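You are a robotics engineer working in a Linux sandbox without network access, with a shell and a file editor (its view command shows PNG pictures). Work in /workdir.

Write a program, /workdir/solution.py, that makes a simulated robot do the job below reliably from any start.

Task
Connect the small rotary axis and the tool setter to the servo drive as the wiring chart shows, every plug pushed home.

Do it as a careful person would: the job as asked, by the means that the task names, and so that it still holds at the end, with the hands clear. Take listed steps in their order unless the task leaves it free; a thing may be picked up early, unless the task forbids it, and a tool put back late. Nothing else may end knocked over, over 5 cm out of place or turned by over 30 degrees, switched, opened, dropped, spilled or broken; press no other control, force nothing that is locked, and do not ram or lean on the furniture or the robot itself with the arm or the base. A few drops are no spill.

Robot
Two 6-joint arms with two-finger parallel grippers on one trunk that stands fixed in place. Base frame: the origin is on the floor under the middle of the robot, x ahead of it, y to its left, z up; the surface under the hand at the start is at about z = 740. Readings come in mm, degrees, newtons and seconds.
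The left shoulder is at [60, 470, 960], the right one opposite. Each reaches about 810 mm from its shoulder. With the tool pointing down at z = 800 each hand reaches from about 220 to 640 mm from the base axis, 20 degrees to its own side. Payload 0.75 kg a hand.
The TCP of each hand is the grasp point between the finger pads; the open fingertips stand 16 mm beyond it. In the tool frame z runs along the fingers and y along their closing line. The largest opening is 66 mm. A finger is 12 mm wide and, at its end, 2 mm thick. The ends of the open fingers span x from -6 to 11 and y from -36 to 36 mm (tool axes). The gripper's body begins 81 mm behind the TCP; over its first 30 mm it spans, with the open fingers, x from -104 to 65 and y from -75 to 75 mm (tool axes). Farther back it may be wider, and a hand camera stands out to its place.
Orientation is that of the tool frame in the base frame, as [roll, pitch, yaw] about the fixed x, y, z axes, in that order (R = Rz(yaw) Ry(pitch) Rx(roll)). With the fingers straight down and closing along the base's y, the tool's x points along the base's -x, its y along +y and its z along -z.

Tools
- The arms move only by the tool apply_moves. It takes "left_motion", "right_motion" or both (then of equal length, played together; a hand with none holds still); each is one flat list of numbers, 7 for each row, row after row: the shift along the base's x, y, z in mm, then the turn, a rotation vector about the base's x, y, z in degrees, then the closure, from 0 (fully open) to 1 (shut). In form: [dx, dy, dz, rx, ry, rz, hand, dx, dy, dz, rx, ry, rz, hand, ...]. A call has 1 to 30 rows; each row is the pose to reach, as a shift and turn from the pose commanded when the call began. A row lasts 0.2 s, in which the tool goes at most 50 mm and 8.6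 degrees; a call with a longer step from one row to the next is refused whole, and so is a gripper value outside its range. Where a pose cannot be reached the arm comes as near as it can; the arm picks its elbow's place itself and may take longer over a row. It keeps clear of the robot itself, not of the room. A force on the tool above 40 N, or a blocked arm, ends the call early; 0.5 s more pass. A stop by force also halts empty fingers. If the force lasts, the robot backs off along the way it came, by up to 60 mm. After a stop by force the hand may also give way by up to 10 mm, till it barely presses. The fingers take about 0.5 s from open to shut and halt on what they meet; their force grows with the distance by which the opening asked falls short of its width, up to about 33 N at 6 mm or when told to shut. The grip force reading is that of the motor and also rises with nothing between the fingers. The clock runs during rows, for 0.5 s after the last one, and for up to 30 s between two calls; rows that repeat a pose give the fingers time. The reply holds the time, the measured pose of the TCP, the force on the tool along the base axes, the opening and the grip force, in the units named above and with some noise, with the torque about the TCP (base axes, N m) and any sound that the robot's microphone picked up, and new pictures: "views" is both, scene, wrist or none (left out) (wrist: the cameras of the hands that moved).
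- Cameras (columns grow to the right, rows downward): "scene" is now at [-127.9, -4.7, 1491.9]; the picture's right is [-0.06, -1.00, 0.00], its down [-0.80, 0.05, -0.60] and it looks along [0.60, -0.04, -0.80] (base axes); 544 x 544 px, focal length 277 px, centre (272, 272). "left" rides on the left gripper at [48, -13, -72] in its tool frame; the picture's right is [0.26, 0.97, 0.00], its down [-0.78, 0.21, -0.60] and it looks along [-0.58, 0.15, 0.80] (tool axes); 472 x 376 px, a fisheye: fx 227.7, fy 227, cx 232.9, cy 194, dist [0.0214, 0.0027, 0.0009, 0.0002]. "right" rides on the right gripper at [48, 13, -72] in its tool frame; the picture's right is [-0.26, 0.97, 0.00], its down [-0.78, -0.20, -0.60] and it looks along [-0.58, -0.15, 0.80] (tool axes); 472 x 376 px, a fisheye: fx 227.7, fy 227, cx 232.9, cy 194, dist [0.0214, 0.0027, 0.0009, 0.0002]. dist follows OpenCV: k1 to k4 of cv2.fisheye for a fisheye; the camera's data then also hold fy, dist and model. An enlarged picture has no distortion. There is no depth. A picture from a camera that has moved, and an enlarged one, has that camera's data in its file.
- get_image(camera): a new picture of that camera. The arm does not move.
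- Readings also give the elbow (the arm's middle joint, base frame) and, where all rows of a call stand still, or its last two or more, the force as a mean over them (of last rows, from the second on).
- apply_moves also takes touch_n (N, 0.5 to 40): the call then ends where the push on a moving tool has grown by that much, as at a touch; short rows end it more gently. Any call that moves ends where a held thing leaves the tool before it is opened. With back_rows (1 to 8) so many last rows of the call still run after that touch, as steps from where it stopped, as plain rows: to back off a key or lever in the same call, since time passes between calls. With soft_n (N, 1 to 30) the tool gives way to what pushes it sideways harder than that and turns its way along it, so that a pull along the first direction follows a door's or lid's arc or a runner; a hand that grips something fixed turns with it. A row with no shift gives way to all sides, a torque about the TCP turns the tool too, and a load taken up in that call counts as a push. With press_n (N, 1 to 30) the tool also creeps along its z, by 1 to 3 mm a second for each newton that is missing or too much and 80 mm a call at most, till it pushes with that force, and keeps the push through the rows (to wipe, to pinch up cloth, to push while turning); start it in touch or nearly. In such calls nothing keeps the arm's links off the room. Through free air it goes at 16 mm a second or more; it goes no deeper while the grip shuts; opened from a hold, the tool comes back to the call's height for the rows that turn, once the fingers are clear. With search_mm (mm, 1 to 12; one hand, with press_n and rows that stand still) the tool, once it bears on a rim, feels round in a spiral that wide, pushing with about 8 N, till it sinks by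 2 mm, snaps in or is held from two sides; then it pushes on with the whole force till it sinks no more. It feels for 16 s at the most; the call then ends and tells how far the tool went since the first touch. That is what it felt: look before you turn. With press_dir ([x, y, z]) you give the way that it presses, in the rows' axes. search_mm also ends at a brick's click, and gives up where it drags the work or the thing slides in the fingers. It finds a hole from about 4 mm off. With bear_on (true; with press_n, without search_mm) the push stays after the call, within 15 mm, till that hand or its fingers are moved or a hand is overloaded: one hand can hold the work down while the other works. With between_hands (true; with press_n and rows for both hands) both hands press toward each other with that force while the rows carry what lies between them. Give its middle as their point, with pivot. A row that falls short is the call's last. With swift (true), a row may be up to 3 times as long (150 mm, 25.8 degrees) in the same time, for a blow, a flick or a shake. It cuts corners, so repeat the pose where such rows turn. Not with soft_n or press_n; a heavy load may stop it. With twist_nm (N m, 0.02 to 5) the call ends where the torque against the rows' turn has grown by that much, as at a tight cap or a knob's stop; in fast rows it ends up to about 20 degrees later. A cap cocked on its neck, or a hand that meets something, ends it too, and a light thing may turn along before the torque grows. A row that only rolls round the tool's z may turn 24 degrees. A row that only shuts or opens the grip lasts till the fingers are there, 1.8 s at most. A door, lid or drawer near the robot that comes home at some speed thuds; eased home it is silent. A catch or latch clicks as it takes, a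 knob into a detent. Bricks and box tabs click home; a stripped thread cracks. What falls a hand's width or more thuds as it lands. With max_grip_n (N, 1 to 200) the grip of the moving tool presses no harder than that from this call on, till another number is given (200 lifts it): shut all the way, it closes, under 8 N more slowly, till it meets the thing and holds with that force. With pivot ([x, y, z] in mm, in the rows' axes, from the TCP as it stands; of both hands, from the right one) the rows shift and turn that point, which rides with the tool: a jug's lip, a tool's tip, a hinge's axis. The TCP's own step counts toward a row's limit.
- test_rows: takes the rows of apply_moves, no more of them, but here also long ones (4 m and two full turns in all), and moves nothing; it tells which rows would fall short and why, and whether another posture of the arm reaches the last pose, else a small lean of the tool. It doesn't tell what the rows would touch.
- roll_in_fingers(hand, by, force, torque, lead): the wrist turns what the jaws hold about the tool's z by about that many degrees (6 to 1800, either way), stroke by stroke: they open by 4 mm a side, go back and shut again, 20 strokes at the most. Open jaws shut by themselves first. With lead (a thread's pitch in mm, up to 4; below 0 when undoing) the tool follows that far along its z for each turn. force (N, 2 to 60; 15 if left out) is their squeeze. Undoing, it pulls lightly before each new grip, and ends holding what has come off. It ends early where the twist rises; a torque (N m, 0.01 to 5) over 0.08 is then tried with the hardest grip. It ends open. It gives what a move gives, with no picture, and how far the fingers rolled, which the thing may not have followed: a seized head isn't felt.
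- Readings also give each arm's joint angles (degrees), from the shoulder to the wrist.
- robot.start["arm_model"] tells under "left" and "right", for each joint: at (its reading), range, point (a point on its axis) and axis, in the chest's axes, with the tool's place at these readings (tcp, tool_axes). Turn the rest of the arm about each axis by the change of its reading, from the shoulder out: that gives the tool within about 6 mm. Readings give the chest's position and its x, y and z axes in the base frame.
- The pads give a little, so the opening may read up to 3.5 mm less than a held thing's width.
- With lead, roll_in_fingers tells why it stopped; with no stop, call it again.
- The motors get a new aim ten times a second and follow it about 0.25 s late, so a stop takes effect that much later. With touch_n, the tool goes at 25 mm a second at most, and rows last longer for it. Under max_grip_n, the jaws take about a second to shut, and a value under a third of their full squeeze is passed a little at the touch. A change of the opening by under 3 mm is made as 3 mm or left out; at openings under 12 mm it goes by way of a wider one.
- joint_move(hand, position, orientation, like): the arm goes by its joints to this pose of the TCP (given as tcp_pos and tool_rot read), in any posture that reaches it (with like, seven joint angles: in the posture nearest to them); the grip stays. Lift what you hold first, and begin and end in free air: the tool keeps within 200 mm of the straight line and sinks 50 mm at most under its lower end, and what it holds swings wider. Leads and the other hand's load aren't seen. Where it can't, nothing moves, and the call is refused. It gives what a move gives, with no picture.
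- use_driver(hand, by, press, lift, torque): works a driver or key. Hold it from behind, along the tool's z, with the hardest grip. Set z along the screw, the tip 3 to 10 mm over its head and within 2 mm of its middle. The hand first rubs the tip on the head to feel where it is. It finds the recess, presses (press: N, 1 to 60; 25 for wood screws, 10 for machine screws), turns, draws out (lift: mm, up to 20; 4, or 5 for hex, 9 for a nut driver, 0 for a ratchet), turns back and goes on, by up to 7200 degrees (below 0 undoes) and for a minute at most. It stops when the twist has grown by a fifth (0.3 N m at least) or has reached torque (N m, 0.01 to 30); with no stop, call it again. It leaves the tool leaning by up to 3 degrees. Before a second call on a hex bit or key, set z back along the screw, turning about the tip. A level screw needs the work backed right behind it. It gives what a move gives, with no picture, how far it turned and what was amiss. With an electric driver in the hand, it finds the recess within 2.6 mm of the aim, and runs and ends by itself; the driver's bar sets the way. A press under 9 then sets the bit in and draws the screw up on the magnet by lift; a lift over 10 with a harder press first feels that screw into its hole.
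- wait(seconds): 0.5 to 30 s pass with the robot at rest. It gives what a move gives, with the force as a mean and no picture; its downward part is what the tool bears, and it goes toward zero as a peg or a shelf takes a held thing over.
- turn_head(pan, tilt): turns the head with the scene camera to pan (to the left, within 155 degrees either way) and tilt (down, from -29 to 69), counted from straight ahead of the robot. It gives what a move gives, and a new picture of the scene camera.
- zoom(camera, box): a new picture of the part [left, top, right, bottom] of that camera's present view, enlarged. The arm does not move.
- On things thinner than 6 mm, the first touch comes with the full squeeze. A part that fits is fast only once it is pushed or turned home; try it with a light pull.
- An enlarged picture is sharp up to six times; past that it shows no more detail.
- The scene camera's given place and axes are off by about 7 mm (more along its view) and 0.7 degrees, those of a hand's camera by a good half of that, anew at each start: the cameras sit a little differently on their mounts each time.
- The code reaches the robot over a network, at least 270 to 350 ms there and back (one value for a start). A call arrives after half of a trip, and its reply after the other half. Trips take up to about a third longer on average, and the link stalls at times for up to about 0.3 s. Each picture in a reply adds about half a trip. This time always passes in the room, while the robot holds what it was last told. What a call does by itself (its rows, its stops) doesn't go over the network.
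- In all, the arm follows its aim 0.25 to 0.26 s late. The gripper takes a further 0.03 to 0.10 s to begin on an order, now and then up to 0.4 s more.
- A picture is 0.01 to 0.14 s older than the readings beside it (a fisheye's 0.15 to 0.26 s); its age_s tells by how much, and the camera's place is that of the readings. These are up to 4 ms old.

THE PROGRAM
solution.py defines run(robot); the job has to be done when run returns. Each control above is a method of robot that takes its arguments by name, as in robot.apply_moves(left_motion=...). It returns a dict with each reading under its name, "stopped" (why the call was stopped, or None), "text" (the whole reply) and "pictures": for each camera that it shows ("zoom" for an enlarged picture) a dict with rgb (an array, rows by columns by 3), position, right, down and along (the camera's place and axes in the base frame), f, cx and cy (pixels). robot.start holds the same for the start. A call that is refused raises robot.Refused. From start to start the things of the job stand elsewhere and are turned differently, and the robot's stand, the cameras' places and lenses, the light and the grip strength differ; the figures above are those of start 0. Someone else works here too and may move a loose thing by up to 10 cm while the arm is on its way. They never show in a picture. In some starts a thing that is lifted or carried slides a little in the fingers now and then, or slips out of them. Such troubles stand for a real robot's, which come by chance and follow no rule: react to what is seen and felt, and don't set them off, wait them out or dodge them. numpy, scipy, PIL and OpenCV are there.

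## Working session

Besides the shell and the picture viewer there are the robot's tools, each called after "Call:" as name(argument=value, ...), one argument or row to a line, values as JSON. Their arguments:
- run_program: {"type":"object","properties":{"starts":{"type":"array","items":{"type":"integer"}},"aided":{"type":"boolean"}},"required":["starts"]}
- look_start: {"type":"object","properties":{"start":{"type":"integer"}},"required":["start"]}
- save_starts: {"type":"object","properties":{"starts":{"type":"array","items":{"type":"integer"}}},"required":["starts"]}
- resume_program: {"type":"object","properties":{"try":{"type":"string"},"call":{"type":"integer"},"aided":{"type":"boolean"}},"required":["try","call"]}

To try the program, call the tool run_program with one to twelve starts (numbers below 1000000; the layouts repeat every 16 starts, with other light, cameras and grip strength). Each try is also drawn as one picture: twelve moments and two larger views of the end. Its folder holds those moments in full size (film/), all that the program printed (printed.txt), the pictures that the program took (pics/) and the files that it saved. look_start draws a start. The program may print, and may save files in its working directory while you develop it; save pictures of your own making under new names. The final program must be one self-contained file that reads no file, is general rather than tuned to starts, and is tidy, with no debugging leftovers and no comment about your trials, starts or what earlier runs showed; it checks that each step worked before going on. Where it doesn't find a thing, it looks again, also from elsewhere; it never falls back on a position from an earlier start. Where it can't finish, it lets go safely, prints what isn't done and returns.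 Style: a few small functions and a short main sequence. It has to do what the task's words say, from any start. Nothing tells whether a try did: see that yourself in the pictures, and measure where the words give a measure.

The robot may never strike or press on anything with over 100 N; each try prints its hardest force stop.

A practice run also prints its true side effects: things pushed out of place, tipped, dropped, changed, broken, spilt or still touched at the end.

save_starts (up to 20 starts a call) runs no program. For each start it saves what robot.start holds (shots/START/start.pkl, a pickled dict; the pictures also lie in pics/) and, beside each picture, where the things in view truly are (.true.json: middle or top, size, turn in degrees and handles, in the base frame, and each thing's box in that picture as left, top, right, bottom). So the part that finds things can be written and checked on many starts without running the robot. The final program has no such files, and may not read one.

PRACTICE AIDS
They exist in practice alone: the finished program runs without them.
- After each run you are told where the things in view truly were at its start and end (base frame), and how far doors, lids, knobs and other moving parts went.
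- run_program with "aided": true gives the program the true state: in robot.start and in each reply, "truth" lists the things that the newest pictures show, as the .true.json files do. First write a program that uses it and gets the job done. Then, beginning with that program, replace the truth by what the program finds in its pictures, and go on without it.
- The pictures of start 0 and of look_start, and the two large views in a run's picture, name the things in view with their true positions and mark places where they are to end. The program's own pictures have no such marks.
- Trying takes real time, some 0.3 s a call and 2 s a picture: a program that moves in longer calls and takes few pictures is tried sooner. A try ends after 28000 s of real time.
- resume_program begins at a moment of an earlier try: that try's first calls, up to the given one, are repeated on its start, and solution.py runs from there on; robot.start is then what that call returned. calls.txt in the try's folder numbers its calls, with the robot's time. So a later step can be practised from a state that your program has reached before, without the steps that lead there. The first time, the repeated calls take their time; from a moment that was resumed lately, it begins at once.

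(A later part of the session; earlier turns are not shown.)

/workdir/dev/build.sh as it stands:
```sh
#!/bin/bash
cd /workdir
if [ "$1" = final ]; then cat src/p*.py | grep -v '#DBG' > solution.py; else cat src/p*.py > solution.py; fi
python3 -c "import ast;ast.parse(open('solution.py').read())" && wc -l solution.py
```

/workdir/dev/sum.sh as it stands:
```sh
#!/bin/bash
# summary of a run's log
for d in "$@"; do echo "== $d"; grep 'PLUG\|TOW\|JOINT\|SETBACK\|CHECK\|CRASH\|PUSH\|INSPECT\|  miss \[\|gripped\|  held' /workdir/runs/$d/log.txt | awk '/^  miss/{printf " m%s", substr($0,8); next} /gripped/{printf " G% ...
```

```bash
cd /workdir; dev/sum.sh 046_start185; grep -n sockets runs/046_start185/log.txt; grep -A40 '^CHECK' runs/046_start185/log.txt | cut -c1-170 | head -32; dev/build.sh
```

```text
== 046_start185

CHECK yellow left home=True 13.25 m[-0.4 0.1 -0.6] G[3.3 1.9 8.6] [- h(-9,21,9 r0)
 PUSH yellow left False st18 home=True 11.50
PLUG green [ 385.2 -140.4 748.3] right along -9 tilt 25 roll 0 m[-1. -1.3 -0.6] G[2.7 1. 7.2] [-
PLUG green [369.6 350.2 748.3] left along -9 tilt 25 roll 0 m[-0.4 -0.4 1. ] G[3.7 1.2 9.4] [- h(-9,25,7 r0) h(-9,25,9 r0) h(-11,25,7 r0)
 PUSH green right True st8 home=True 10.25 h(-9,25,10 r0)
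 PUSH green left True st0 home=True 11.50
PLUG blue [ 403.4 -251.2 748.3] right along -9 tilt 25 roll 0 m[-0.8 -1.5 -1.3] G[2.7 0.7 7.2] [-
PLUG blue [407.3 257.1 748.3] left along -5 tilt 25 roll -6 m[ 0. -1.6 2.2] G[ 4.5 1.1 11.1] h(-8,25,7 r0) h(-7,24,11 r0) h(-10,25,8 r0)
 PUSH blue right True st8 home=True 11.50 h(-5,24,11 r0)
 PUSH blue left True st0 home=True 11.25
PLUG orange [ 251.6 -228.1 748.3] right along -9 tilt 25 roll -18 m[-4.3 -2.5 0.8] m[-2.1 -2.5 0.3] G[3.9 0.5 9.7] [-
PLUG orange [277.5 276.5 748.3] left along -9 tilt 25 roll 0 m[0.8 0.2 0.5] G[3.7 1.3 9.3] [- h(-12,24,9 r0) h(-8,23,9 r0) h(-15,24,12 r0)
 PUSH orange right True st4 home=True 12.00 h(-8,24,10 r0)
 PUSH orange left True st0 home=True 11.00

1:  sockets [ 83.4 -16.7 -17.1 -16.8 -17.1 -18.2 -18. ] [ 2.7 -0.  -0.  -0.  -0.  -0.  -0. ]
267:  sockets [ 83.3  85.2 -17.1 -16.8 -17.1 -18.2  86.3] [ 0.9 -0.9 -0.  -0.  -0.  -0.   0.9]
412:  sockets [ 83.6  85.4  87.  -16.8  87.1 -18.2  85.8] [ 0.9 -0.9 -0.  -0.  -0.  -0.   0.9]
550:  sockets [83.2 85.5 86.7 84.  86.7 87.3 86.8] [-0.  -0.9 -0.  -0.9 -0.  -0.   0.9]
CHECK yellow left
    l t: 302.9 by [ 186.8 -273.3 -190.9] [  1.5 -29.2  -0.2] p [468.  194.  887.4] F [-2.8  2.2  0.8] gap 40.30 0.10
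    l t: 304.1 by [  5.2  -4.7 -37. ] [-1.2  0.2 -0.3] p [476.8 183.4 855. ] F [ 0.2 -0.7  0.9] gap 40.30 0.00
  fit_plug #4 yellow [499.7 181.6 790.6] 1.34 -1.73 score 0.84 share 0.86 
INSPECT yellow left True 13.25
    l t: 306.8 by [-26.4  -2.   55. ] [0.6 2.7 1.9] p [448.3 187.1 887.1] F [-0.3  0.5 -1.7] gap 29.40 0.00
    l t: 308.0 by [ 20.1  -5.7 -37.1] [-1.5 -1.7 -0. ] p [466.6 178.  869.1] F [-2.8  1.7  0.3] gap 29.40 0.20
  fit_plug #5 yellow [498.1 180.7 790.4] 1.33 -2.16 score 0.90 share 0.83 
    l t: 310.4 by [ 10.2   2.5 -39.3] [1.1 1.7 0.3] p [475.5 182.5 829. ] F [-2.5  1.2  0. ] gap 29.40 0.00
  fit_plug #6 yellow [499.7 181.6 791. ] 1.59 -2.26 score 0.89 share 0.85 
    l t: 312.7 by [14.9 -1.1 -8.5] [-0.1 -0.2 -0.3] p [490.9 181.6 819.6] F [-2.9  2.6  1.2] gap 29.40 0.00
    l t: 313.8 by [-0.5 -0.2 -7.1] [-0.1  0.2 -0.1] p [492.4 181.2 814.9] F [-2.8  1.8  1.8] gap 29.40 0.00
    l t: 315.6 by [ -2.    0.2 -14.4] [0.3 0.1 0.3] p [491.8 181.9 800.3] F [-1.3  1.8  1. ] gap 29.40 0.10
  fit_plug #7 yellow [501.3 182.3 791.6] 1.65 -1.83 score 0.90 share 0.91 
  miss [-0.4  0.1 -0.6]
    l t: 318.0 by [-0. -0. -0.] [0. 0. 0.] p [492.1 181.4 800.7] F [-0.8  1.8  1. ] gap 20.30 0.10
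    l t: 319.2 by [-0. -0. -0.] [0. 0. 0.] p [491.9 181.  800.6] F [-1.4  1.4  1.9] gap 15.90 21.80
  fit_plug #8 yellow [501.8 182.9 791.1] -0.05 -1.64 score 0.81 share 0.68 
  gripped [3.3 1.9 8.6] [-90.9  -2.7  41.5] 15.90
    l t: 321.9 by [-25.    0.2  -0. ] [0. 0. 0.] p [466.4 183.8 786. ] F [ 2.3 -2.4 -0.8] gap 15.60 21.80 heard: pop
    l t: 324.4 by [-50.    0.3  50. ] [0. 0. 0.] p [419.3 182.7 838.4] F [ 1.9 -2.6 -2.7] gap 15.60 22.60
  fit_plug #9 yellow [428.7 184.8 829.4] 0.73 1.01 score 0.86 share 0.78 
  held -9.30 21.28 depth 8.61 roll 0 gap 15.60 22.60
    l t: 326.6 by [-15.    5.4  -3.2] [-0.7  1.  -1.9] p [403.2 188.4 837.3] F [ 2.2 -1.8 -1.4] gap 15.60 22.20
    l t: 327.9 by [ 19.1  -0.4 -28.1] [-0.4 -0.1 -0.3] p [416.8 187.4 818.9] F [-1.5  2.4  0.6] gap 15.60 21.80
    l t: 329.2 by [ 19.5   0.5 -20.7] [0.8 0.4 0.2] p [437.3 189.6 797.9] F [-2.3  2.4  0.1] gap 15.60 21.70
  fit_plug #10 yellow [447.9 191.  788.2] -1.13 0.12 score 0.85 share 0.78 
  fit_ring #10 [504.2 182.5 794. ] [-0.6  6.9] share 0.50
    l t: 331.6 by [ 3. -7.  0.] [0. 0. 0.] p [442.5 182.9 797.7] F [-2.3  3.3  1.5] gap 15.60 21.90
  fit_plug #11 yellow [452.3 184.3 788.4] -1.08 0.31 score 0.84 share 0.76 
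  fit_ring #11 [519.3 184.1 788. ] [ 0.5 -4.9] share 0.86
  fit_plug #12 yellow [452.6 184.1 788.5] -1.07 0.35 score 0.86 share 0.76 
1353 solution.py
```

```bash
cd /workdir; grep -h -o 'heard:.*' runs/0[34]*/log.txt | sort | uniq -c | sort -rn | head -20; grep -n 'pop' runs/0[2-4]*/log.txt | cut -c1-220; grep -A75 'tip-ring' runs/046_start185/log.txt | sed -n '18,80p' | grep -v fit_ | cut -c1-170
```

```text
    294 heard: snap stopped in row 1 (left hand): it sank and bears again, or is held from two sides; the comm
    248 heard: snap stopped in row 1 (right hand): it sank and bears again, or is held from two sides; the com
    186 heard: snap
      7 heard: pop
      1 heard: thud, thud
      1 heard: thud
      1 heard: pop, thud stopped in row 3 (right hand): the force on the tool passed its limit at 53 N (the reading
      1 heard: pop stopped in row 22 (right hand): the force on the tool changed by as much as was asked; the
runs/026_start32/log.txt:177:    l t: 139.9 by [-25.    0.1  -0. ] [0. 0. 0.] p [461.5  90.9 782.5] F [ 2.5 -3.5 -2. ] gap 15.30 32.90 heard: pop
runs/026_start37/log.txt:265:    l t: 226.5 by [-25.   -0.1   0. ] [0. 0. 0.] p [466.7 -31.7 792.1] F [ 3.  -3.2 -2.1] gap 15.40 24.90 heard: pop
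runs/027_start45/log.txt:551:    l t: 505.8 by [ -1.9   7.9 -29. ] [0.8 0.5 0.7] p [322.9 153.7 761.7] F [2.5 0.3 0. ] gap 15.40 32.50 heard: pop stopped in row 7 (left hand): the force on the tool changed by as much as 
runs/030_start52/log.txt:379:    r t: 456.1 by [-105.  -32.    0.] [ -0.  -0. -25.] p [ 359.3 -153.5  815.5] F [ 6.8  2.4 -1.9] gap 2.10 33.10 heard: pop stopped in row 22 (right hand): the force on the tool changed by a
runs/030_start52/log.txt:383:    r t: 462.9 by [ -81.6 -320.2  194.5] [ -6.6  31.5 -26.3] p [ 362.7 -163.9  885.9] F [-0.9 -2.1  0.3] gap 29.00 0.00 heard: pop, thud stopped in row 3 (right hand): the force on the tool p
runs/030_start52/log.txt:581:    l t: 718.4 by [-25.    0.2  -0. ] [0. 0. 0.] p [505.6  88.3 779.1] F [ 3.4 -3.9 -0.9] gap 15.40 33.10 heard: pop
runs/030_start53/log.txt:504:    l t: 569.1 by [-42.6   0.1  -0. ] [0. 0. 0.] p [365.3  59.  843.1] F [ 4.4 -7.  -1.4] gap 15.40 30.40 heard: pop
runs/030_start63/log.txt:542:    r t: 631.2 by [-41.5 110.2   6.2] [-3.6 -1.4 40.9] p [432.7 -55.7 857. ] F [-2.1 -1.9  0.1] gap 15.20 33.20 heard: pop
runs/030_start63/log.txt:543:    l t: 631.2 by [10.3 -9.3 -1.4] [ -0.8  -1.4 -76. ] p [437.1 226.8 840.4] F [ 3.4 -2.6 -2.1] gap 15.20 33.00 heard: pop
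runs/031_start54/log.txt:331:    r t: 379.6 by [-0.  -0.  -1.2] [0. 0. 0.] p [ 431.1 -215.3  760.3] F [-6.8 -3.1 -0.1] gap 19.60 0.00 heard: pop
runs/040_start159/log.txt:400:    l t: 438.5 by [-25.    0.3  -0. ] [0. 0. 0.] p [512.9 144.2 778.6] F [ 4.1 -2.5  0.3] gap 15.10 33.30 heard: pop
runs/046_start185/log.txt:21:    l t: 321.9 by [-25.    0.2  -0. ] [0. 0. 0.] p [466.4 183.8 786. ] F [ 2.3 -2.4 -0.8] gap 15.60 21.80 heard: pop
    l t: 345.6 by [ 6.9 -0.6  0.1] [0. 0. 0.] p [481.8 178.3 801.5] F [-3.1  2.4  0. ] gap 15.60 22.10
  final miss [-0.9  1.5  0.4]
    l t: 358.4 by [0. 0. 0.] [0. 0. 0.] p [494.3 177.7 800.9] F [-0.6  0.4  6.1] gap 15.60 22.60 the left tool went since the first touch: [6.8, -1.1, -0.5] stopped in ro
  push 0 13.25 pin [ 7.1 -0.6  1.3] e [1.5 0.6] lever 30.70
    l t: 360.7 by [1.7 2.2 1.1] [0. 0. 0.] p [494.2 177.9 800.9] F [-0.9  0.1  1.8] gap 15.60 21.90
  push 1 13.25 pin [ 7.1 -0.3  1.2] e [1.3 0.6] lever 30.86
    l t: 362.9 by [1.7 2.1 1.1] [0. 0. 0.] p [494.3 178.  801. ] F [-1.9 -1.4  0.7] gap 15.60 22.00
  push 2 13.00 pin [ 7.1 -0.2  1.2] e [1.1 0.5] lever 30.72
    l t: 365.2 by [1.7 1.9 1. ] [0. 0. 0.] p [494.3 178.  801.1] F [-3.2 -1.3  0.4] gap 15.60 22.60
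  push 3 13.25 pin [ 7.2 -0.7  1.1] e [1.  0.5] lever 30.83
    l t: 367.5 by [1.7 1.8 1. ] [0. 0. 0.] p [494.4 178.2 801.2] F [-4.8 -2.5  0.7] gap 15.60 21.90
  push 4 13.25 pin [ 7.1 -0.4  1.3] e [0.8 0.4] lever 30.67
    l t: 369.8 by [1.7 1.7 0.9] [0. 0. 0.] p [494.3 178.3 801.3] F [-6.  -3.1 -0.3] gap 15.60 22.60
  push 5 13.50 pin [ 7.2 -0.9  1.3] e [0.6 0.3] lever 30.82
    l t: 372.1 by [1.7 1.5 0.9] [0. 0. 0.] p [494.4 178.4 801.4] F [-5.8 -3.4 -2.8] gap 15.60 22.10
  push 6 13.25 pin [ 7.2 -1.   1.2] e [0.5 0.1] lever 30.74
    l t: 374.4 by [1.7 1.4 0.7] [0. 0. 0.] p [494.5 178.6 801.6] F [-7.5 -4.9 -1.9] gap 15.60 22.00
  push 7 13.50 pin [ 7.2 -0.8  1.4] e [0.2 0. ] lever 30.71
    l t: 376.7 by [1.7 1.2 0.6] [0. 0. 0.] p [494.5 178.7 801.7] F [-8.8 -4.1 -2.7] gap 15.60 22.10
  push 8 12.75 pin [ 7.2 -0.8  1.3] e [ 0.1 -0.1] lever 30.70
    l t: 379.1 by [1.7 1.1 0.5] [0. 0. 0.] p [494.9 178.7 801.8] F [-10.3  -5.3  -3.1] gap 15.60 21.90
  push 9 13.00 pin [ 7.5 -1.1  1.2] e [-0.1 -0.3] lever 30.62
    l t: 381.5 by [1.7 1.  0.4] [0. 0. 0.] p [495.  178.7 801.9] F [-10.8  -5.   -3.2] gap 15.60 22.30
  push 10 12.75 pin [ 7.6 -1.3  1.1] e [-0.3 -0.4] lever 30.66
    l t: 383.9 by [1.7 0.8 0.3] [0. 0. 0.] p [495.4 179.  802.2] F [-12.2  -5.3  -4.6] gap 15.60 21.70
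  push 11 12.00 pin [ 7.9 -1.2  1.3] e [-0.5 -0.6] lever 30.64
    l t: 386.3 by [1.7 0.6 0.1] [0. 0. 0.] p [496.2 178.9 802.8] F [-13.8  -3.9  -5.1] gap 15.60 22.50
  push 12 10.75 pin [ 8.4 -1.2  1.2] e [-0.6 -1.2] lever 30.38
    l t: 388.6 by [ 1.6  0.5 -0.3] [0. 0. 0.] p [496.5 178.9 803. ] F [-16.1  -3.4  -3.6] gap 15.60 22.50
  push 13 10.50 pin [ 8.5 -1.3  1.4] e [-0.6 -1.3] lever 30.21
    l t: 390.9 by [ 1.6  0.5 -0.5] [0. 0. 0.] p [496.7 178.7 803. ] F [-20.6  -2.3  -1. ] gap 15.60 22.10
  push 14 10.50 pin [ 8.8 -1.5  1.1] e [-0.6 -1.5] lever 30.39
    l t: 393.3 by [ 1.6  0.6 -0.6] [0. 0. 0.] p [496.8 178.5 803.1] F [-25.5  -1.    1.6] gap 15.60 21.50
  push 15 10.50 pin [ 9.1 -1.3  0.8] e [-0.4 -1.6] lever 30.64
    l t: 395.6 by [ 0.9  0.3 -0.9] [0. 0. 0.] p [497.  178.3 802.8] F [-25.1  -0.5   1.8] gap 15.60 22.30
  push 16 10.25 pin [ 9.2 -1.5  0.9] e [-0.3 -1.3] lever 30.45
    l t: 398.1 by [ 1.2  0.6 -0.5] [0. 0. 0.] p [497.1 178.3 802.3] F [-26.2  -0.4   2.5] gap 15.60 22.10
  push 17 10.75 pin [ 9.2 -1.4  1.2] e [-0.2 -0.5] lever 30.37
    l t: 400.4 by [ 0.5  0.2 -0.2] [0. 0. 0.] p [497.4 178.1 801.9] F [-27.2  -1.    3.8] gap 15.30 22.20
  push 18 11.00 pin [ 9.4 -1.4  1.3] e [-0.  -0.2] lever 30.18
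PUSH yellow left clicked False steps 18 travel 15.60 most 27.20 pin [ 9.4 -1.4  1.3] lever 30.18
    l t: 402.7 by [-11.3  -7.5  -4. ] [0. 0. 0.] p [497.6 178.1 801. ] F [-18.9   0.2  12.3] gap 15.60 21.60
    l t: 403.8 by [-7.7 -4.6 -2.9] [0. 0. 0.] p [497.2 178.2 800.3] F [-8.7 -0.1 10.6] gap 15.30 22.20
    l t: 404.8 by [-3.6 -2.2 -1.3] [0. 0. 0.] p [497.1 178.3 800.1] F [-6.1 -0.4 10.3] gap 15.30 21.80
```

Call:
run_program(
  starts=[185,189,159,153,176,121,96,107,193,194,195,196],
  aided=true,
)

```text
start 185: the program ran to its end; ended at 980 s after 602 calls; force stops 0; side effects: none; picture: runs/047_start185/film.png
truly, at the start (base frame, mm): orange lead middle [261.0, 28.0, 743.0]; orange plug middle [272.0, 270.0, 748.0], turned -3.0 degrees; orange plug middle [250.0, -214.0, 748.0], turned -3.0 degrees; green lead middle [404.0, 100.0, 744.0]; green plug middle [359.0, 333.0, 748.0], turned 18.0 degrees; green plug middle [456.0, -130.0, 748.0], turned 12.0 degrees; blue lead middle [414.0, -4.0, 743.0]; blue plug middle [407.0, 232.0, 748.0], turned 8.0 degrees; blue plug middle [399.0, -242.0, 748.0], turned 0.0 degrees; yellow lead middle [467.0, 194.0, 744.0]; yellow plug middle [448.0, 23.0, 748.0], turned -6.0 degrees; wiring chart middle [730.0, 70.0, 873.0], turned -92.0 degrees
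truly, at the end (base frame, mm): orange lead middle [366.0, -81.0, 761.0]; orange plug middle [487.0, 29.0, 789.0], turned -100.0 degrees; orange plug middle [487.0, -161.0, 788.0], turned 68.0 degrees; green lead middle [402.0, -38.0, 758.0]; green plug middle [487.0, 137.0, 789.0], turned -92.0 degrees; green plug middle [487.0, -214.0, 787.0], turned -92.0 degrees; blue lead middle [370.0, -37.0, 760.0]; blue plug middle [487.0, 83.0, 789.0], turned -92.0 degrees; blue plug middle [487.0, -107.0, 788.0], turned 88.0 degrees; yellow lead middle [432.0, 243.0, 756.0]; yellow plug middle [487.0, 191.0, 788.0], turned 88.0 degrees; stepped top jaw middle [343.0, 545.0, 760.0], turned 3.0 degrees; master jaw middle [335.0, 630.0, 759.0], turned -6.0 degrees; stepped top jaw middle [428.0, 545.0, 760.0], turned -4.0 degrees; rest pad middle [377.0, -627.0, 761.0], turned -90.0 degrees; master jaw middle [420.0, 630.0, 759.0], turned 7.0 degrees
the blue plug is not where it was
the blue plug is not where it was
another lead lies over the blue plug
a plug was not carried freely: stopped in row 5 (right hand): the held thing left the tool; the commanded pose is now the measured one
All seven plugs are home.

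start 189: the program ran to its end; ended at 699 s after 421 calls; force stops 0; side effects: none; picture: runs/047_start189/film.png
truly, at the start (base frame, mm): orange lead middle [370.0, 92.0, 744.0]; orange plug middle [367.0, 327.0, 748.0], turned 4.0 degrees; orange plug middle [389.0, -137.0, 748.0], turned 5.0 degrees; green lead middle [314.0, 94.0, 743.0]; green plug middle [319.0, 336.0, 748.0], turned -1.0 degrees; green plug middle [310.0, -149.0, 748.0], turned -1.0 degrees; blue lead middle [358.0, 8.0, 744.0]; blue plug middle [363.0, 245.0, 748.0], turned 0.0 degrees; blue plug middle [350.0, -230.0, 748.0], turned 2.0 degrees; yellow lead middle [406.0, 236.0, 745.0]; yellow plug middle [416.0, 75.0, 748.0], turned 1.0 degrees; wiring chart middle [679.0, 10.0, 873.0], turned -90.0 degrees
truly, at the end (base frame, mm): orange lead middle [339.0, -23.0, 761.0]; orange plug middle [437.0, 29.0, 788.0], turned -92.0 degrees; orange plug middle [436.0, -160.0, 787.0], turned 93.0 degrees; green lead middle [349.0, -40.0, 766.0]; green plug middle [436.0, 137.0, 789.0], turned -95.0 degrees; green plug middle [437.0, -214.0, 788.0], turned 87.0 degrees; blue lead middle [340.0, 12.0, 759.0]; blue plug middle [437.0, 83.0, 789.0], turned 89.0 degrees; blue plug middle [437.0, -106.0, 787.0], turned 49.0 degrees; yellow lead middle [384.0, 265.0, 754.0]; yellow plug middle [437.0, 191.0, 787.0], turned 91.0 degrees; stepped top jaw middle [293.0, 545.0, 760.0], turned 3.0 degrees; stepped top jaw middle [378.0, 545.0, 760.0], turned -4.0 degrees; rest pad middle [327.0, -627.0, 761.0], turned -90.0 degrees; master jaw middle [285.0, 630.0, 759.0], turned -6.0 degrees; locating pin middle [373.0, -627.0, 769.0], turned -90.0 degrees
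All seven plugs are home.

start 159: the program ran to its end; ended at 629 s after 389 calls; force stops 0; side effects: none; picture: runs/047_start159/film.png
truly, at the start (base frame, mm): orange lead middle [341.0, 65.0, 743.0]; orange plug middle [346.0, 307.0, 748.0], turned -1.0 degrees; orange plug middle [336.0, -178.0, 748.0], turned -1.0 degrees; green lead middle [493.0, 180.0, 743.0]; green plug middle [476.0, 422.0, 748.0], turned 4.0 degrees; green plug middle [507.0, -61.0, 748.0], turned 6.0 degrees; blue lead middle [501.0, -6.0, 744.0]; blue plug middle [458.0, 227.0, 748.0], turned 5.0 degrees; blue plug middle [541.0, -242.0, 748.0], turned 10.0 degrees; yellow lead middle [533.0, 243.0, 744.0]; yellow plug middle [545.0, 72.0, 748.0], turned 0.0 degrees
truly, at the end (base frame, mm): orange lead middle [414.0, -22.0, 763.0]; orange plug middle [537.0, 79.0, 789.0], turned -100.0 degrees; orange plug middle [537.0, -110.0, 789.0], turned 85.0 degrees; green lead middle [462.0, 10.0, 774.0]; green plug middle [537.0, 186.0, 788.0], turned 92.0 degrees; green plug middle [537.0, -164.0, 789.0], turned -90.0 degrees; blue lead middle [422.0, 15.0, 756.0]; blue plug middle [537.0, 133.0, 788.0], turned -89.0 degrees; blue plug middle [537.0, -57.0, 788.0], turned 91.0 degrees; yellow lead middle [480.0, 297.0, 766.0]; yellow plug middle [537.0, 241.0, 788.0], turned -85.0 degrees; rest pad middle [427.0, -577.0, 761.0], turned -90.0 degrees; heel post middle [427.0, -619.0, 771.0], turned -90.0 degrees; locating pin middle [473.0, -577.0, 769.0], turned -90.0 degrees; stepped top jaw middle [393.0, 595.0, 760.0], turned 3.0 degrees; pin holder middle [450.0, -640.0, 748.0], turned -90.0 degrees
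All seven plugs are home.

start 153: the program ran to its end; ended at 689 s after 403 calls; force stops 0; side effects: none; picture: runs/047_start153/film.png
truly, at the start (base frame, mm): orange lead middle [261.0, 28.0, 743.0]; orange plug middle [272.0, 270.0, 748.0], turned -3.0 degrees; orange plug middle [250.0, -214.0, 748.0], turned -3.0 degrees; green lead middle [404.0, 100.0, 744.0]; green plug middle [359.0, 333.0, 748.0], turned 18.0 degrees; green plug middle [456.0, -130.0, 748.0], turned 12.0 degrees; blue lead middle [414.0, -4.0, 743.0]; blue plug middle [407.0, 232.0, 748.0], turned 8.0 degrees; blue plug middle [399.0, -242.0, 748.0], turned 0.0 degrees; yellow lead middle [467.0, 194.0, 744.0]; yellow plug middle [448.0, 23.0, 748.0], turned -6.0 degrees
truly, at the end (base frame, mm): orange lead middle [367.0, -75.0, 759.0]; orange plug middle [487.0, 29.0, 789.0], turned 100.0 degrees; orange plug middle [487.0, -160.0, 788.0], turned 143.0 degrees; green lead middle [402.0, -42.0, 765.0]; green plug middle [487.0, 136.0, 788.0], turned -89.0 degrees; green plug middle [487.0, -214.0, 789.0], turned -87.0 degrees; blue lead middle [405.0, -18.0, 760.0]; blue plug middle [487.0, 82.0, 788.0], turned -91.0 degrees; blue plug middle [487.0, -107.0, 788.0], turned 87.0 degrees; yellow lead middle [430.0, 263.0, 755.0]; yellow plug middle [486.0, 191.0, 789.0], turned 85.0 degrees; stepped top jaw middle [343.0, 545.0, 760.0], turned 3.0 degrees; stepped top jaw middle [428.0, 545.0, 760.0], turned -4.0 degrees; master jaw middle [335.0, 630.0, 759.0], turned -6.0 degrees; rest pad middle [377.0, -627.0, 761.0], turned -90.0 degrees; locating pin middle [423.0, -627.0, 769.0], turned -90.0 degrees
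All seven plugs are home.

start 176: the program ran to its end; ended at 850 s after 571 calls; force stops 0; side effects: none; picture: runs/047_start176/film.png
truly, at the start (base frame, mm): orange lead middle [417.0, -2.0, 744.0]; orange plug middle [360.0, 233.0, 748.0], turned 15.0 degrees; orange plug middle [477.0, -235.0, 748.0], turned 8.0 degrees; green lead middle [337.0, -83.0, 743.0]; green plug middle [323.0, 159.0, 748.0], turned 3.0 degrees; green plug middle [352.0, -325.0, 748.0], turned 3.0 degrees; blue lead middle [453.0, -103.0, 743.0]; blue plug middle [460.0, 137.0, 748.0], turned 3.0 degrees; blue plug middle [447.0, -343.0, 748.0], turned 2.0 degrees; yellow lead middle [455.0, 131.0, 744.0]; yellow plug middle [471.0, -29.0, 751.0], turned 66.0 degrees
truly, at the end (base frame, mm): orange lead middle [383.0, -133.0, 759.0]; orange plug middle [487.0, -70.0, 787.0], turned -91.0 degrees; orange plug middle [487.0, -260.0, 787.0], turned 97.0 degrees; green lead middle [400.0, -139.0, 762.0]; green plug middle [486.0, 37.0, 789.0], turned -98.0 degrees; green plug middle [487.0, -314.0, 788.0], turned 93.0 degrees; blue lead middle [401.0, -103.0, 757.0]; blue plug middle [487.0, -16.0, 788.0], turned -94.0 degrees; blue plug middle [487.0, -206.0, 788.0], turned 89.0 degrees; yellow lead middle [438.0, 175.0, 753.0]; yellow plug middle [487.0, 91.0, 788.0], turned 92.0 degrees; stepped top jaw middle [343.0, 445.0, 760.0], turned 3.0 degrees; master jaw middle [335.0, 530.0, 759.0], turned -6.0 degrees; stepped top jaw middle [428.0, 445.0, 760.0], turned -4.0 degrees; master jaw middle [420.0, 530.0, 759.0], turned 7.0 degrees; rest pad middle [377.0, -727.0, 761.0], turned -90.0 degrees
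All seven plugs are home.

start 121: the program ran to its end; ended at 1045 s after 612 calls; force stops 0; side effects: none; picture: runs/047_start121/film.png
truly, at the start (base frame, mm): orange lead middle [261.0, 28.0, 743.0]; orange plug middle [272.0, 270.0, 748.0], turned -3.0 degrees; orange plug middle [250.0, -214.0, 748.0], turned -3.0 degrees; green lead middle [404.0, 100.0, 744.0]; green plug middle [359.0, 333.0, 748.0], turned 18.0 degrees; green plug middle [456.0, -130.0, 748.0], turned 12.0 degrees; blue lead middle [414.0, -4.0, 743.0]; blue plug middle [407.0, 232.0, 748.0], turned 8.0 degrees; blue plug middle [399.0, -242.0, 748.0], turned 0.0 degrees; yellow lead middle [467.0, 194.0, 744.0]; yellow plug middle [448.0, 23.0, 748.0], turned -6.0 degrees; wiring chart middle [730.0, 70.0, 873.0], turned -92.0 degrees
truly, at the end (base frame, mm): orange lead middle [368.0, -72.0, 759.0]; orange plug middle [487.0, 30.0, 789.0], turned -96.0 degrees; orange plug middle [487.0, -160.0, 788.0], turned -63.0 degrees; green lead middle [408.0, -41.0, 758.0]; green plug middle [487.0, 137.0, 789.0], turned -96.0 degrees; green plug middle [487.0, -214.0, 788.0], turned 92.0 degrees; blue lead middle [366.0, -20.0, 757.0]; blue plug middle [487.0, 84.0, 788.0], turned -89.0 degrees; blue plug middle [487.0, -106.0, 788.0], turned 88.0 degrees; yellow lead middle [434.0, 241.0, 761.0]; yellow plug middle [487.0, 190.0, 789.0], turned 86.0 degrees; stepped top jaw middle [343.0, 545.0, 760.0], turned 3.0 degrees; master jaw middle [335.0, 630.0, 759.0], turned -6.0 degrees; stepped top jaw middle [428.0, 545.0, 760.0], turned -4.0 degrees; rest pad middle [377.0, -627.0, 761.0], turned -90.0 degrees; master jaw middle [420.0, 630.0, 759.0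], turned 7.0 degrees
the green plug is not where it was
the blue plug is not where it was
the orange plug did not go home
All seven plugs are home.

start 96: the program ran to its end; ended at 1850 s after 1172 calls; force stops 3, the hardest at 40 N; side effects: none; picture: runs/047_start96/film.png
truly, at the start (base frame, mm): orange lead middle [417.0, -2.0, 744.0]; orange plug middle [360.0, 233.0, 748.0], turned 15.0 degrees; orange plug middle [477.0, -235.0, 748.0], turned 8.0 degrees; green lead middle [337.0, -83.0, 743.0]; green plug middle [323.0, 159.0, 748.0], turned 3.0 degrees; green plug middle [352.0, -325.0, 748.0], turned 3.0 degrees; blue lead middle [453.0, -103.0, 743.0]; blue plug middle [460.0, 137.0, 748.0], turned 3.0 degrees; blue plug middle [447.0, -343.0, 748.0], turned 2.0 degrees; yellow lead middle [455.0, 131.0, 744.0]; yellow plug middle [471.0, -29.0, 751.0], turned 66.0 degrees; wiring chart middle [715.0, -112.0, 873.0], turned -90.0 degrees; stepped top jaw middle [343.0, 445.0, 760.0], turned 3.0 degrees
truly, at the end (base frame, mm): orange lead middle [374.0, -142.0, 759.0]; orange plug middle [487.0, -70.0, 787.0], turned -135.0 degrees; orange plug middle [487.0, -260.0, 787.0], turned 96.0 degrees; green lead middle [397.0, -142.0, 769.0]; green plug middle [487.0, 37.0, 788.0], turned -91.0 degrees; green plug middle [486.0, -314.0, 788.0], turned 92.0 degrees; blue lead middle [403.0, -106.0, 755.0]; blue plug middle [487.0, -16.0, 788.0], turned -92.0 degrees; blue plug middle [486.0, -206.0, 788.0], turned 91.0 degrees; yellow lead middle [430.0, 169.0, 755.0]; yellow plug middle [486.0, 92.0, 789.0], turned -85.0 degrees; stepped top jaw middle [343.0, 445.0, 760.0], turned 3.0 degrees; master jaw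 middle [335.0, 530.0, 759.0], turned -6.0 degrees; stepped top jaw middle [428.0, 445.0, 760.0], turned -4.0 degrees; master jaw middle [420.0, 530.0, 759.0], turned 7.0 degrees; stepped top jaw middle [513.0, 445.0, 760.0], turned 9.0 degrees
the yellow plug did not go home
the orange plug did not go home
the fingers did not get round the orange plug
the orange plug did not go home
the orange plug did not go home
the orange plug has moved too far in the fingers
the fingers did not get round the orange plug
All seven plugs are home.

start 107: the program ran to its end; ended at 838 s after 534 calls; force stops 0; side effects: none; picture: runs/047_start107/film.png
truly, at the start (base frame, mm): orange lead middle [347.0, 172.0, 743.0]; orange plug middle [340.0, 414.0, 748.0], turned 2.0 degrees; orange plug middle [354.0, -71.0, 748.0], turned 2.0 degrees; green lead middle [479.0, 166.0, 743.0]; green plug middle [469.0, 407.0, 748.0], turned 3.0 degrees; green plug middle [497.0, -73.0, 748.0], turned 8.0 degrees; blue lead middle [437.0, 76.0, 743.0]; blue plug middle [371.0, 311.0, 748.0], turned 16.0 degrees; blue plug middle [503.0, -159.0, 748.0], turned 20.0 degrees; yellow lead middle [509.0, 273.0, 747.0]; yellow plug middle [542.0, 116.0, 748.0], turned 15.0 degrees
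truly, at the end (base frame, mm): orange lead middle [419.0, 5.0, 761.0]; orange plug middle [537.0, 79.0, 788.0], turned -89.0 degrees; orange plug middle [537.0, -110.0, 788.0], turned -90.0 degrees; green lead middle [458.0, 7.0, 758.0]; green plug middle [536.0, 187.0, 788.0], turned -92.0 degrees; green plug middle [537.0, -164.0, 787.0], turned 94.0 degrees; blue lead middle [489.0, -14.0, 768.0]; blue plug middle [537.0, 133.0, 788.0], turned -94.0 degrees; blue plug middle [536.0, -56.0, 788.0], turned 137.0 degrees; yellow lead middle [481.0, 319.0, 756.0]; yellow plug middle [537.0, 241.0, 788.0], turned 88.0 degrees; stepped top jaw middle [393.0, 595.0, 760.0], turned 3.0 degrees; rest pad middle [427.0, -577.0, 761.0], turned -90.0 degrees; heel post middle [427.0, -619.0, 771.0], turned -90.0 degrees; locating pin middle [473.0, -577.0, 769.0], turned -90.0 degrees; master jaw middle [385.0, 680.0, 759.0], turned -6.0 degrees
another lead lies over the orange plug
the orange plug is not where it was
another lead lies over the orange plug
All seven plugs are home.

start 193: the program ran to its end; ended at 564 s after 338 calls; force stops 0; side effects: none; picture: runs/047_start193/film.png
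truly, at the start (base frame, mm): orange lead middle [235.0, 22.0, 743.0]; orange plug middle [234.0, 265.0, 748.0], turned 0.0 degrees; orange plug middle [237.0, -220.0, 748.0], turned 0.0 degrees; green lead middle [275.0, 109.0, 743.0]; green plug middle [271.0, 351.0, 748.0], turned 1.0 degrees; green plug middle [280.0, -133.0, 748.0], turned 1.0 degrees; blue lead middle [383.0, 130.0, 743.0]; blue plug middle [384.0, 373.0, 748.0], turned 0.0 degrees; blue plug middle [382.0, -112.0, 748.0], turned 0.0 degrees; yellow lead middle [390.0, 243.0, 746.0]; yellow plug middle [389.0, 87.0, 748.0], turned -2.0 degrees; wiring chart middle [675.0, -5.0, 873.0], turned -86.0 degrees; stepped top jaw middle [378.0, 545.0, 760.0], turned -4.0 degrees; stepped top jaw middle [293.0, 545.0, 760.0], turned 3.0 degrees
truly, at the end (base frame, mm): orange lead middle [315.0, -77.0, 761.0]; orange plug middle [437.0, 29.0, 789.0], turned -91.0 degrees; orange plug middle [436.0, -160.0, 788.0], turned -91.0 degrees; green lead middle [352.0, -41.0, 765.0]; green plug middle [437.0, 138.0, 788.0], turned -89.0 degrees; green plug middle [437.0, -214.0, 788.0], turned 88.0 degrees; blue lead middle [323.0, 0.0, 756.0]; blue plug middle [437.0, 83.0, 788.0], turned -87.0 degrees; blue plug middle [437.0, -107.0, 788.0], turned 91.0 degrees; yellow lead middle [383.0, 272.0, 756.0]; yellow plug middle [436.0, 191.0, 789.0], turned 87.0 degrees; stepped top jaw middle [293.0, 545.0, 760.0], turned 3.0 degrees; stepped top jaw middle [378.0, 545.0, 760.0], turned -4.0 degrees; rest pad middle [327.0, -627.0, 761.0], turned -90.0 degrees; locating pin middle [373.0, -627.0, 769.0], turned -90.0 degrees; master jaw middle [285.0, 630.0, 759.0], turned -6.0 degrees
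All seven plugs are home.

start 194: the program ran to its end; ended at 628 s after 389 calls; force stops 0; side effects: none; picture: runs/047_start194/film.png
truly, at the start (base frame, mm): orange lead middle [326.0, 118.0, 743.0]; orange plug middle [276.0, 355.0, 748.0], turned 12.0 degrees; orange plug middle [377.0, -119.0, 748.0], turned 12.0 degrees; green lead middle [261.0, -33.0, 743.0]; green plug middle [272.0, 210.0, 748.0], turned -3.0 degrees; green plug middle [250.0, -275.0, 748.0], turned -3.0 degrees; blue lead middle [418.0, -48.0, 743.0]; blue plug middle [416.0, 194.0, 748.0], turned 1.0 degrees; blue plug middle [421.0, -291.0, 748.0], turned 1.0 degrees; yellow lead middle [395.0, 247.0, 744.0]; yellow plug middle [400.0, 92.0, 748.0], turned -1.0 degrees; wiring chart middle [672.0, 58.0, 873.0], turned -90.0 degrees
truly, at the end (base frame, mm): orange lead middle [322.0, -46.0, 756.0]; orange plug middle [437.0, 30.0, 788.0], turned -94.0 degrees; orange plug middle [437.0, -160.0, 788.0], turned 93.0 degrees; green lead middle [351.0, -41.0, 764.0]; green plug middle [437.0, 137.0, 788.0], turned -87.0 degrees; green plug middle [437.0, -214.0, 789.0], turned 83.0 degrees; blue lead middle [378.0, -41.0, 758.0]; blue plug middle [437.0, 84.0, 789.0], turned -94.0 degrees; blue plug middle [437.0, -106.0, 789.0], turned 85.0 degrees; yellow lead middle [386.0, 275.0, 753.0]; yellow plug middle [437.0, 192.0, 788.0], turned 88.0 degrees; stepped top jaw middle [293.0, 545.0, 760.0], turned 3.0 degrees; rest pad middle [327.0, -627.0, 761.0], turned -90.0 degrees; stepped top jaw middle [378.0, 545.0, 760.0], turned -4.0 degrees; locating pin middle [373.0, -627.0, 769.0], turned -90.0 degrees; heel post middle [327.0, -669.0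, 771.0], turned -90.0 degrees
All seven plugs are home.

start 195: the program ran to its end; ended at 660 s after 421 calls; force stops 0; side effects: none; picture: runs/047_start195/film.png
truly, at the start (base frame, mm): orange lead middle [301.0, 37.0, 743.0]; orange plug middle [304.0, 280.0, 748.0], turned -1.0 degrees; orange plug middle [298.0, -205.0, 748.0], turned -1.0 degrees; green lead middle [375.0, 20.0, 743.0]; green plug middle [361.0, 262.0, 748.0], turned 3.0 degrees; green plug middle [388.0, -222.0, 748.0], turned 3.0 degrees; blue lead middle [454.0, 61.0, 743.0]; blue plug middle [452.0, 303.0, 748.0], turned 0.0 degrees; blue plug middle [455.0, -182.0, 748.0], turned 0.0 degrees; yellow lead middle [498.0, 218.0, 744.0]; yellow plug middle [477.0, 51.0, 748.0], turned -3.0 degrees
truly, at the end (base frame, mm): orange lead middle [417.0, -66.0, 759.0]; orange plug middle [536.0, 29.0, 789.0], turned -92.0 degrees; orange plug middle [537.0, -160.0, 788.0], turned 94.0 degrees; green lead middle [450.0, -41.0, 765.0]; green plug middle [537.0, 137.0, 789.0], turned -95.0 degrees; green plug middle [537.0, -214.0, 787.0], turned 97.0 degrees; blue lead middle [419.0, -25.0, 756.0]; blue plug middle [537.0, 84.0, 789.0], turned -95.0 degrees; blue plug middle [538.0, -106.0, 788.0], turned 91.0 degrees; yellow lead middle [480.0, 263.0, 757.0]; yellow plug middle [537.0, 191.0, 789.0], turned 85.0 degrees; stepped top jaw middle [393.0, 545.0, 760.0], turned 3.0 degrees; rest pad middle [427.0, -627.0, 761.0], turned -90.0 degrees; master jaw middle [385.0, 630.0, 759.0], turned -6.0 degrees; heel post middle [427.0, -669.0, 771.0], turned -90.0 degrees; stepped top jaw middle [478.0, 545.0, 760.0], turned -4.0 degrees
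the blue plug is not where it was
a plug was not carried freely: stopped in row 5 (left hand): the held thing left the tool; the commanded pose is now the measured one
All seven plugs are home.

start 196: the program ran to its end; ended at 573 s after 355 calls; force stops 0; side effects: none; picture: runs/047_start196/film.png
truly, at the start (base frame, mm): orange lead middle [332.0, 29.0, 745.0]; orange plug middle [339.0, 270.0, 749.0], turned -6.0 degrees; orange plug middle [334.0, -210.0, 748.0], turned 0.0 degrees; green lead middle [340.0, 131.0, 743.0]; green plug middle [299.0, 369.0, 748.0], turned 11.0 degrees; green plug middle [378.0, -106.0, 748.0], turned 4.0 degrees; blue lead middle [532.0, 2.0, 743.0]; blue plug middle [536.0, 246.0, 748.0], turned -4.0 degrees; blue plug middle [538.0, -241.0, 748.0], turned 0.0 degrees; yellow lead middle [520.0, 238.0, 744.0]; yellow plug middle [508.0, 66.0, 748.0], turned 8.0 degrees
truly, at the end (base frame, mm): orange lead middle [420.0, -2.0, 758.0]; orange plug middle [537.0, 79.0, 788.0], turned -91.0 degrees; orange plug middle [537.0, -109.0, 789.0], turned 85.0 degrees; green lead middle [449.0, 9.0, 769.0]; green plug middle [537.0, 187.0, 788.0], turned -94.0 degrees; green plug middle [537.0, -164.0, 788.0], turned 87.0 degrees; blue lead middle [424.0, 34.0, 757.0]; blue plug middle [537.0, 133.0, 789.0], turned -97.0 degrees; blue plug middle [537.0, -56.0, 789.0], turned 85.0 degrees; yellow lead middle [478.0, 302.0, 755.0]; yellow plug middle [537.0, 241.0, 788.0], turned 90.0 degrees; stepped top jaw middle [393.0, 595.0, 760.0], turned 3.0 degrees; rest pad middle [427.0, -577.0, 761.0], turned -90.0 degrees; heel post middle [427.0, -619.0, 771.0], turned -90.0 degrees; locating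 pin middle [473.0, -577.0, 769.0], turned -90.0 degrees; master jaw middle [385.0, 680.0, 759.0], turned -6.0 degrees
All seven plugs are home.
```

```bash
cd /workdir; dev/sum.sh 047_start96 047_start121; grep -c PULLS runs/047*/log.txt; grep -n 'passed its limit' runs/047_start96/log.txt | cut -c1-220
```

```text
== 047_start96

TOW yellow [469.5 -35.5 748.3] left at [439.3 88.1 742. ] -60.52 tilt 30 roll 6 by [-100 32 0] 0.00
PLUG yellow [442. 25.6 748.3] left along -9 tilt 30 roll 0 m[ 6.3 -3.6 -0.2] m[ 5.2 -5.1 0.3] m[ 4.3 -3.1 1.2] G[ 4.8 0.9 11.2] h(-5,29,11 r0) h(-5,29,11 r0) h(-5,29,11 r0)
 PUSH yellow left False st0 h(-4,29,11 r0)
 PUSH yellow left False st0
SETBACK the yellow plug did not go home
PLUG yellow [386.6 79.5 748.3] left along -9 tilt 25 roll 0 m[ 2.1 -4.6 0.7] G[4. 1.1 9.8] [- h(-6,25,10 r0) h(-6,25,10 r0)
 PUSH yellow left True st7 home=True 12.25
TOW orange [ 464.1 -240.8 748.3] right at [ 458. -197.3 742. ] -76.04 tilt 0 roll 18 by [-75 0 0] 0.00
TOW blue [462. 144.8 748.3] left at [461.6 58.7 742. ] 85.64 tilt 0 roll -18 by [-150 -64 0] -50.00
PLUG blue [ 447.4 -345. 748.3] right along -9 tilt 19 roll 18 m[1.4 0.9 0.8] G[ 4.4 -2.5 11.7]
PLUG blue [390.6 65.9 748.3] left along -9 tilt 25 roll 0 m[1.8 1.9 0.9] G[ 4.4 1.7 10.7] h(-9,19,12 r0) h(-6,25,10 r-20) h(-10,19,12 r0)
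 PUSH blue right True st0 home=True 12.50 h(-6,25,11 r-20)
 PUSH blue left False st13 home=True 11.25
PLUG orange [ 412.1 -247.7 748.3] right along -9 tilt 25 roll 0 m[-0.7 -0. 0.7] G[ 3.5 -2.5 8.9]
PLUG orange [335.4 238.8 748.3] left along -9 tilt 30 roll 0 m[0.8 1.5 1.4] G[4. 1.9 9.8] [- h(-10,25,9 r0) h(-8,29,9 r-30) h(-10,25,9 r0)
 PUSH orange right True st0 home=True 12.50 h(-8,30,10 r-30)
 PUSH orange left False st0 h(-8,29,10 r-30)
 PUSH orange left False st0 h(-8,29,10 r-30)
 PUSH orange left False st0
SETBACK the orange plug did not go home
CHECK blue right home=True 12.50 m[ 0.4 -1.2 0.5] G[ 3.2 -1. 8.4] h(-8,20,8 r0)
 PUSH blue right True st0 home=True 12.00
PLUG orange [401.1 -82.2 748.3] left along -9 tilt 30 roll -18 m[5. 0. 0.3] m[ 6.7 0.5 -0.8] m[ 6.2 0.8 -0.4]
SETBACK the fingers did not get round the orange plug
TOW orange [401.1 -80.8 748.3] right at [306.9 -97.9 742. ] 34.39 tilt 0 roll 0 by [-25 64 0] 0.00
PLUG orange [373.2 -57.6 748.3] left along -13 tilt 30 roll 0 m[ 0.3 -3.6 0.4] G[3.2 0.9 8.4] [- h(-13,29,8 r-30) h(-13,29,9 r-30) h(-12,29,8 r-30) h(-12,29,8 r-30)
SETBACK the orange plug did not go home
TOW orange [401.6 -94.7 748.3] right at [304. -93.6 742. ] 22.89 tilt 0 roll 6 by [-25 64 0] 0.00
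PLUG orange [359.2 -82. 748.3] left along -9 tilt 30 roll 0 m[ 1.7 -5.4 -0.7] m[ 7.2 -4.7 -3.2] m[ 3. -2.3 -1.9] G[3.4 0.5 8.6] [- h(-5,29,9 r-30) h(-5,29,9 r-30)
 PUSH orange left False st0 h(-4,29,9 r-30)
 PUSH orange left False st0 h(-4,29,9 r-30)
 PUSH orange left False st0
SETBACK the orange plug did not go home
PLUG orange [397. -69.5 748.3] left along -5 tilt 19 roll -18 m[ 2.9 0.5 -2.9] G[ 4. 0.6 10.5] h(-2,19,11 r-30) h(-3,19,11 r-30)
 PUSH orange left False st25 h(-1,8,11 r-45)
 PUSH orange left False st3
SETBACK the orange plug has moved too far in the fingers
CHECK blue left home=True 13.50 m[ 2.2 -1.2 1.1] G[3.7 1.2 9.5] [- h(-7,23,10 r-20)
 PUSH blue left True st0 home=True 11.25
PLUG orange [383.6 -63.5 748.3] left along -9 tilt 30 roll -6 m[ 4.4 -2.4 0.6] m[ 5.2 -0.5 -0.7] m[ 6.1 0.8 -1. ]
SETBACK the fingers did not get round the orange plug
PLUG orange [389.3 -61.2 748.3] left along -9 tilt 30 roll -18 m[ 4.3 -0. 0.9] m[ 3.8 1.6 -0. ] G[ 6.5 1.4 13.8] h(-7,30,13 r-30) h(-7,31,14 r-30)
 PUSH orange left True st12 home=True 11.75
PLUG green [ 340.4 -324. 748.3] right along -9 tilt 25 roll 0 m[-0.2 -0.9 0.4] G[ 3.5 -2.7 9. ]
PLUG green [340.5 169.8 748.3] left along -9 tilt 25 roll 0 m[1.9 3.8 1. ] G[ 4. 2.2 10.1] h(-9,24,8 r0) h(-7,25,9 r-5) h(-9,24,9 r0)
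 PUSH green right True st0 home=True 11.75 h(-7,25,10 r0)
 PUSH green left True st0 home=True 10.50

== 047_start121

TOW yellow [439.4 10.4 748.3] left at [449.3 95.4 742. ] -93.91 tilt 0 roll 18 by [-50 32 0] 0.00
PLUG yellow [458.6 49.9 748.3] left along -9 tilt 25 roll 12 m[ 2.4 0.7 -0.1] G[ 4.9 0.4 11.8] h(-7,25,12 r0) h(-8,25,12 r0)
 PUSH yellow left False st14 h(-7,19,12 r0)
 PUSH yellow left True st0 home=True 10.75
PLUG green [ 440.4 -149.2 748.3] right along -9 tilt 25 roll 12 m[ 0.5 0.6 -0.4] G[ 4.2 -0.4 10.4]
PLUG green [347.6 332.8 748.3] left along -9 tilt 25 roll 0
SETBACK the green plug is not where it was
PLUG green [ 442.9 -148.8 748.3] right along -9 tilt 25 roll 12 m[-0.7 1.5 0.5] G[ 4.7 -0.5 11.3]
PLUG green [345.3 334.1 748.3] left along -9 tilt 25 roll 0 m[-1.7 0.9 1.9] G[3.8 0.3 9.6] [- h(-11,25,11 r0) h(-11,24,9 r0) h(-12,25,12 r0)
 PUSH green right True st0 home=True 11.00 h(-11,23,10 r0)
 PUSH green left False st3 h(-10,22,10 r0)
 PUSH green left True st0 home=True 10.75
PLUG blue [ 392.1 -253.8 748.3] right along -9 tilt 25 roll 0 m[ 0.3 0.6 -0.4] G[ 3.5 -0.6 8.9]
PLUG blue [401.7 238.1 748.3] left along -9 tilt 25 roll -6 m[-3.9 0.6 5.5] m[ 0.6 6.3 -0.2]
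SETBACK the blue plug is not where it was
PLUG blue [ 390.5 -253.5 748.3] right along -9 tilt 25 roll 0 m[-1.1 -2.4 -0.1] G[ 3. -0.5 7.9]
PLUG blue [377.2 238.3 748.3] left along -9 tilt 25 roll 0 m[-0.9 -0.4 1.6] G[4. 0.1 9.9] [- h(-10,24,8 r0) h(-9,24,9 r0) h(-11,24,8 r0)
 PUSH blue right True st0 home=True 10.75 h(-9,24,10 r0)
 PUSH blue left False st0 h(-9,26,11 r0)
 PUSH blue left True st0 home=True 11.00
PLUG orange [ 243.9 -226.3 748.3] right along -9 tilt 25 roll -12 m[-2.6 -2.8 0.7] G[ 4.2 -0.8 10.4]
PLUG orange [263.8 268.2 748.3] left along -9 tilt 25 roll 0 m[-2.2 1. 2.1] G[3.4 0.1 8.7] [- h(-12,24,10 r0) h(-11,24,8 r0) h(-14,24,11 r0)
 PUSH orange right True st0 home=True 10.50 h(-11,24,9 r0) h(-11,24,10 r0)
 PUSH orange left False st0 h(-11,24,9 r0)
 PUSH orange left False st0
SETBACK the orange plug did not go home
PLUG orange [378.4 28.5 748.3] left along -9 tilt 25 roll 0 m[0.7 3.2 0.1] G[3.5 0.8 8.9] [- h(-8,25,8 r0) h(-9,25,9 r0)
 PUSH orange left True st0 home=True 10.75

runs/047_start107/log.txt:0
runs/047_start121/log.txt:0
runs/047_start153/log.txt:0
runs/047_start159/log.txt:0
runs/047_start176/log.txt:0
runs/047_start185/log.txt:0
runs/047_start189/log.txt:0
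runs/047_start193/log.txt:0
runs/047_start194/log.txt:0
runs/047_start195/log.txt:0
runs/047_start196/log.txt:0
runs/047_start96/log.txt:0
1341:    l t: 1405.1 by [-3.  -2.2 -1.3] [0. 0. 0.] p [478.5 -62.  787.2] F [-5.2  6.2  5.2] gap 15.50 33.30 stopped in row 1 (left hand): the force on the tool passed its limit at 40 N (the readings
1362:    l t: 1421.9 by [ 3.8  2.1 -1.1] [0. 0. 0.] p [477.7 -61.8 787.6] F [-7.8  8.7  5.3] gap 15.50 32.90 stopped in row 1 (left hand): the force on the tool passed its limit at 40 N (the readings
1383:    l t: 1438.5 by [ 0.6  0.6 -2. ] [0. 0. 0.] p [475.9 -62.6 786.6] F [-4.9  7.4  2.7] gap 15.50 33.00 stopped in row 1 (left hand): the force on the tool passed its limit at 40 N (the readings
```

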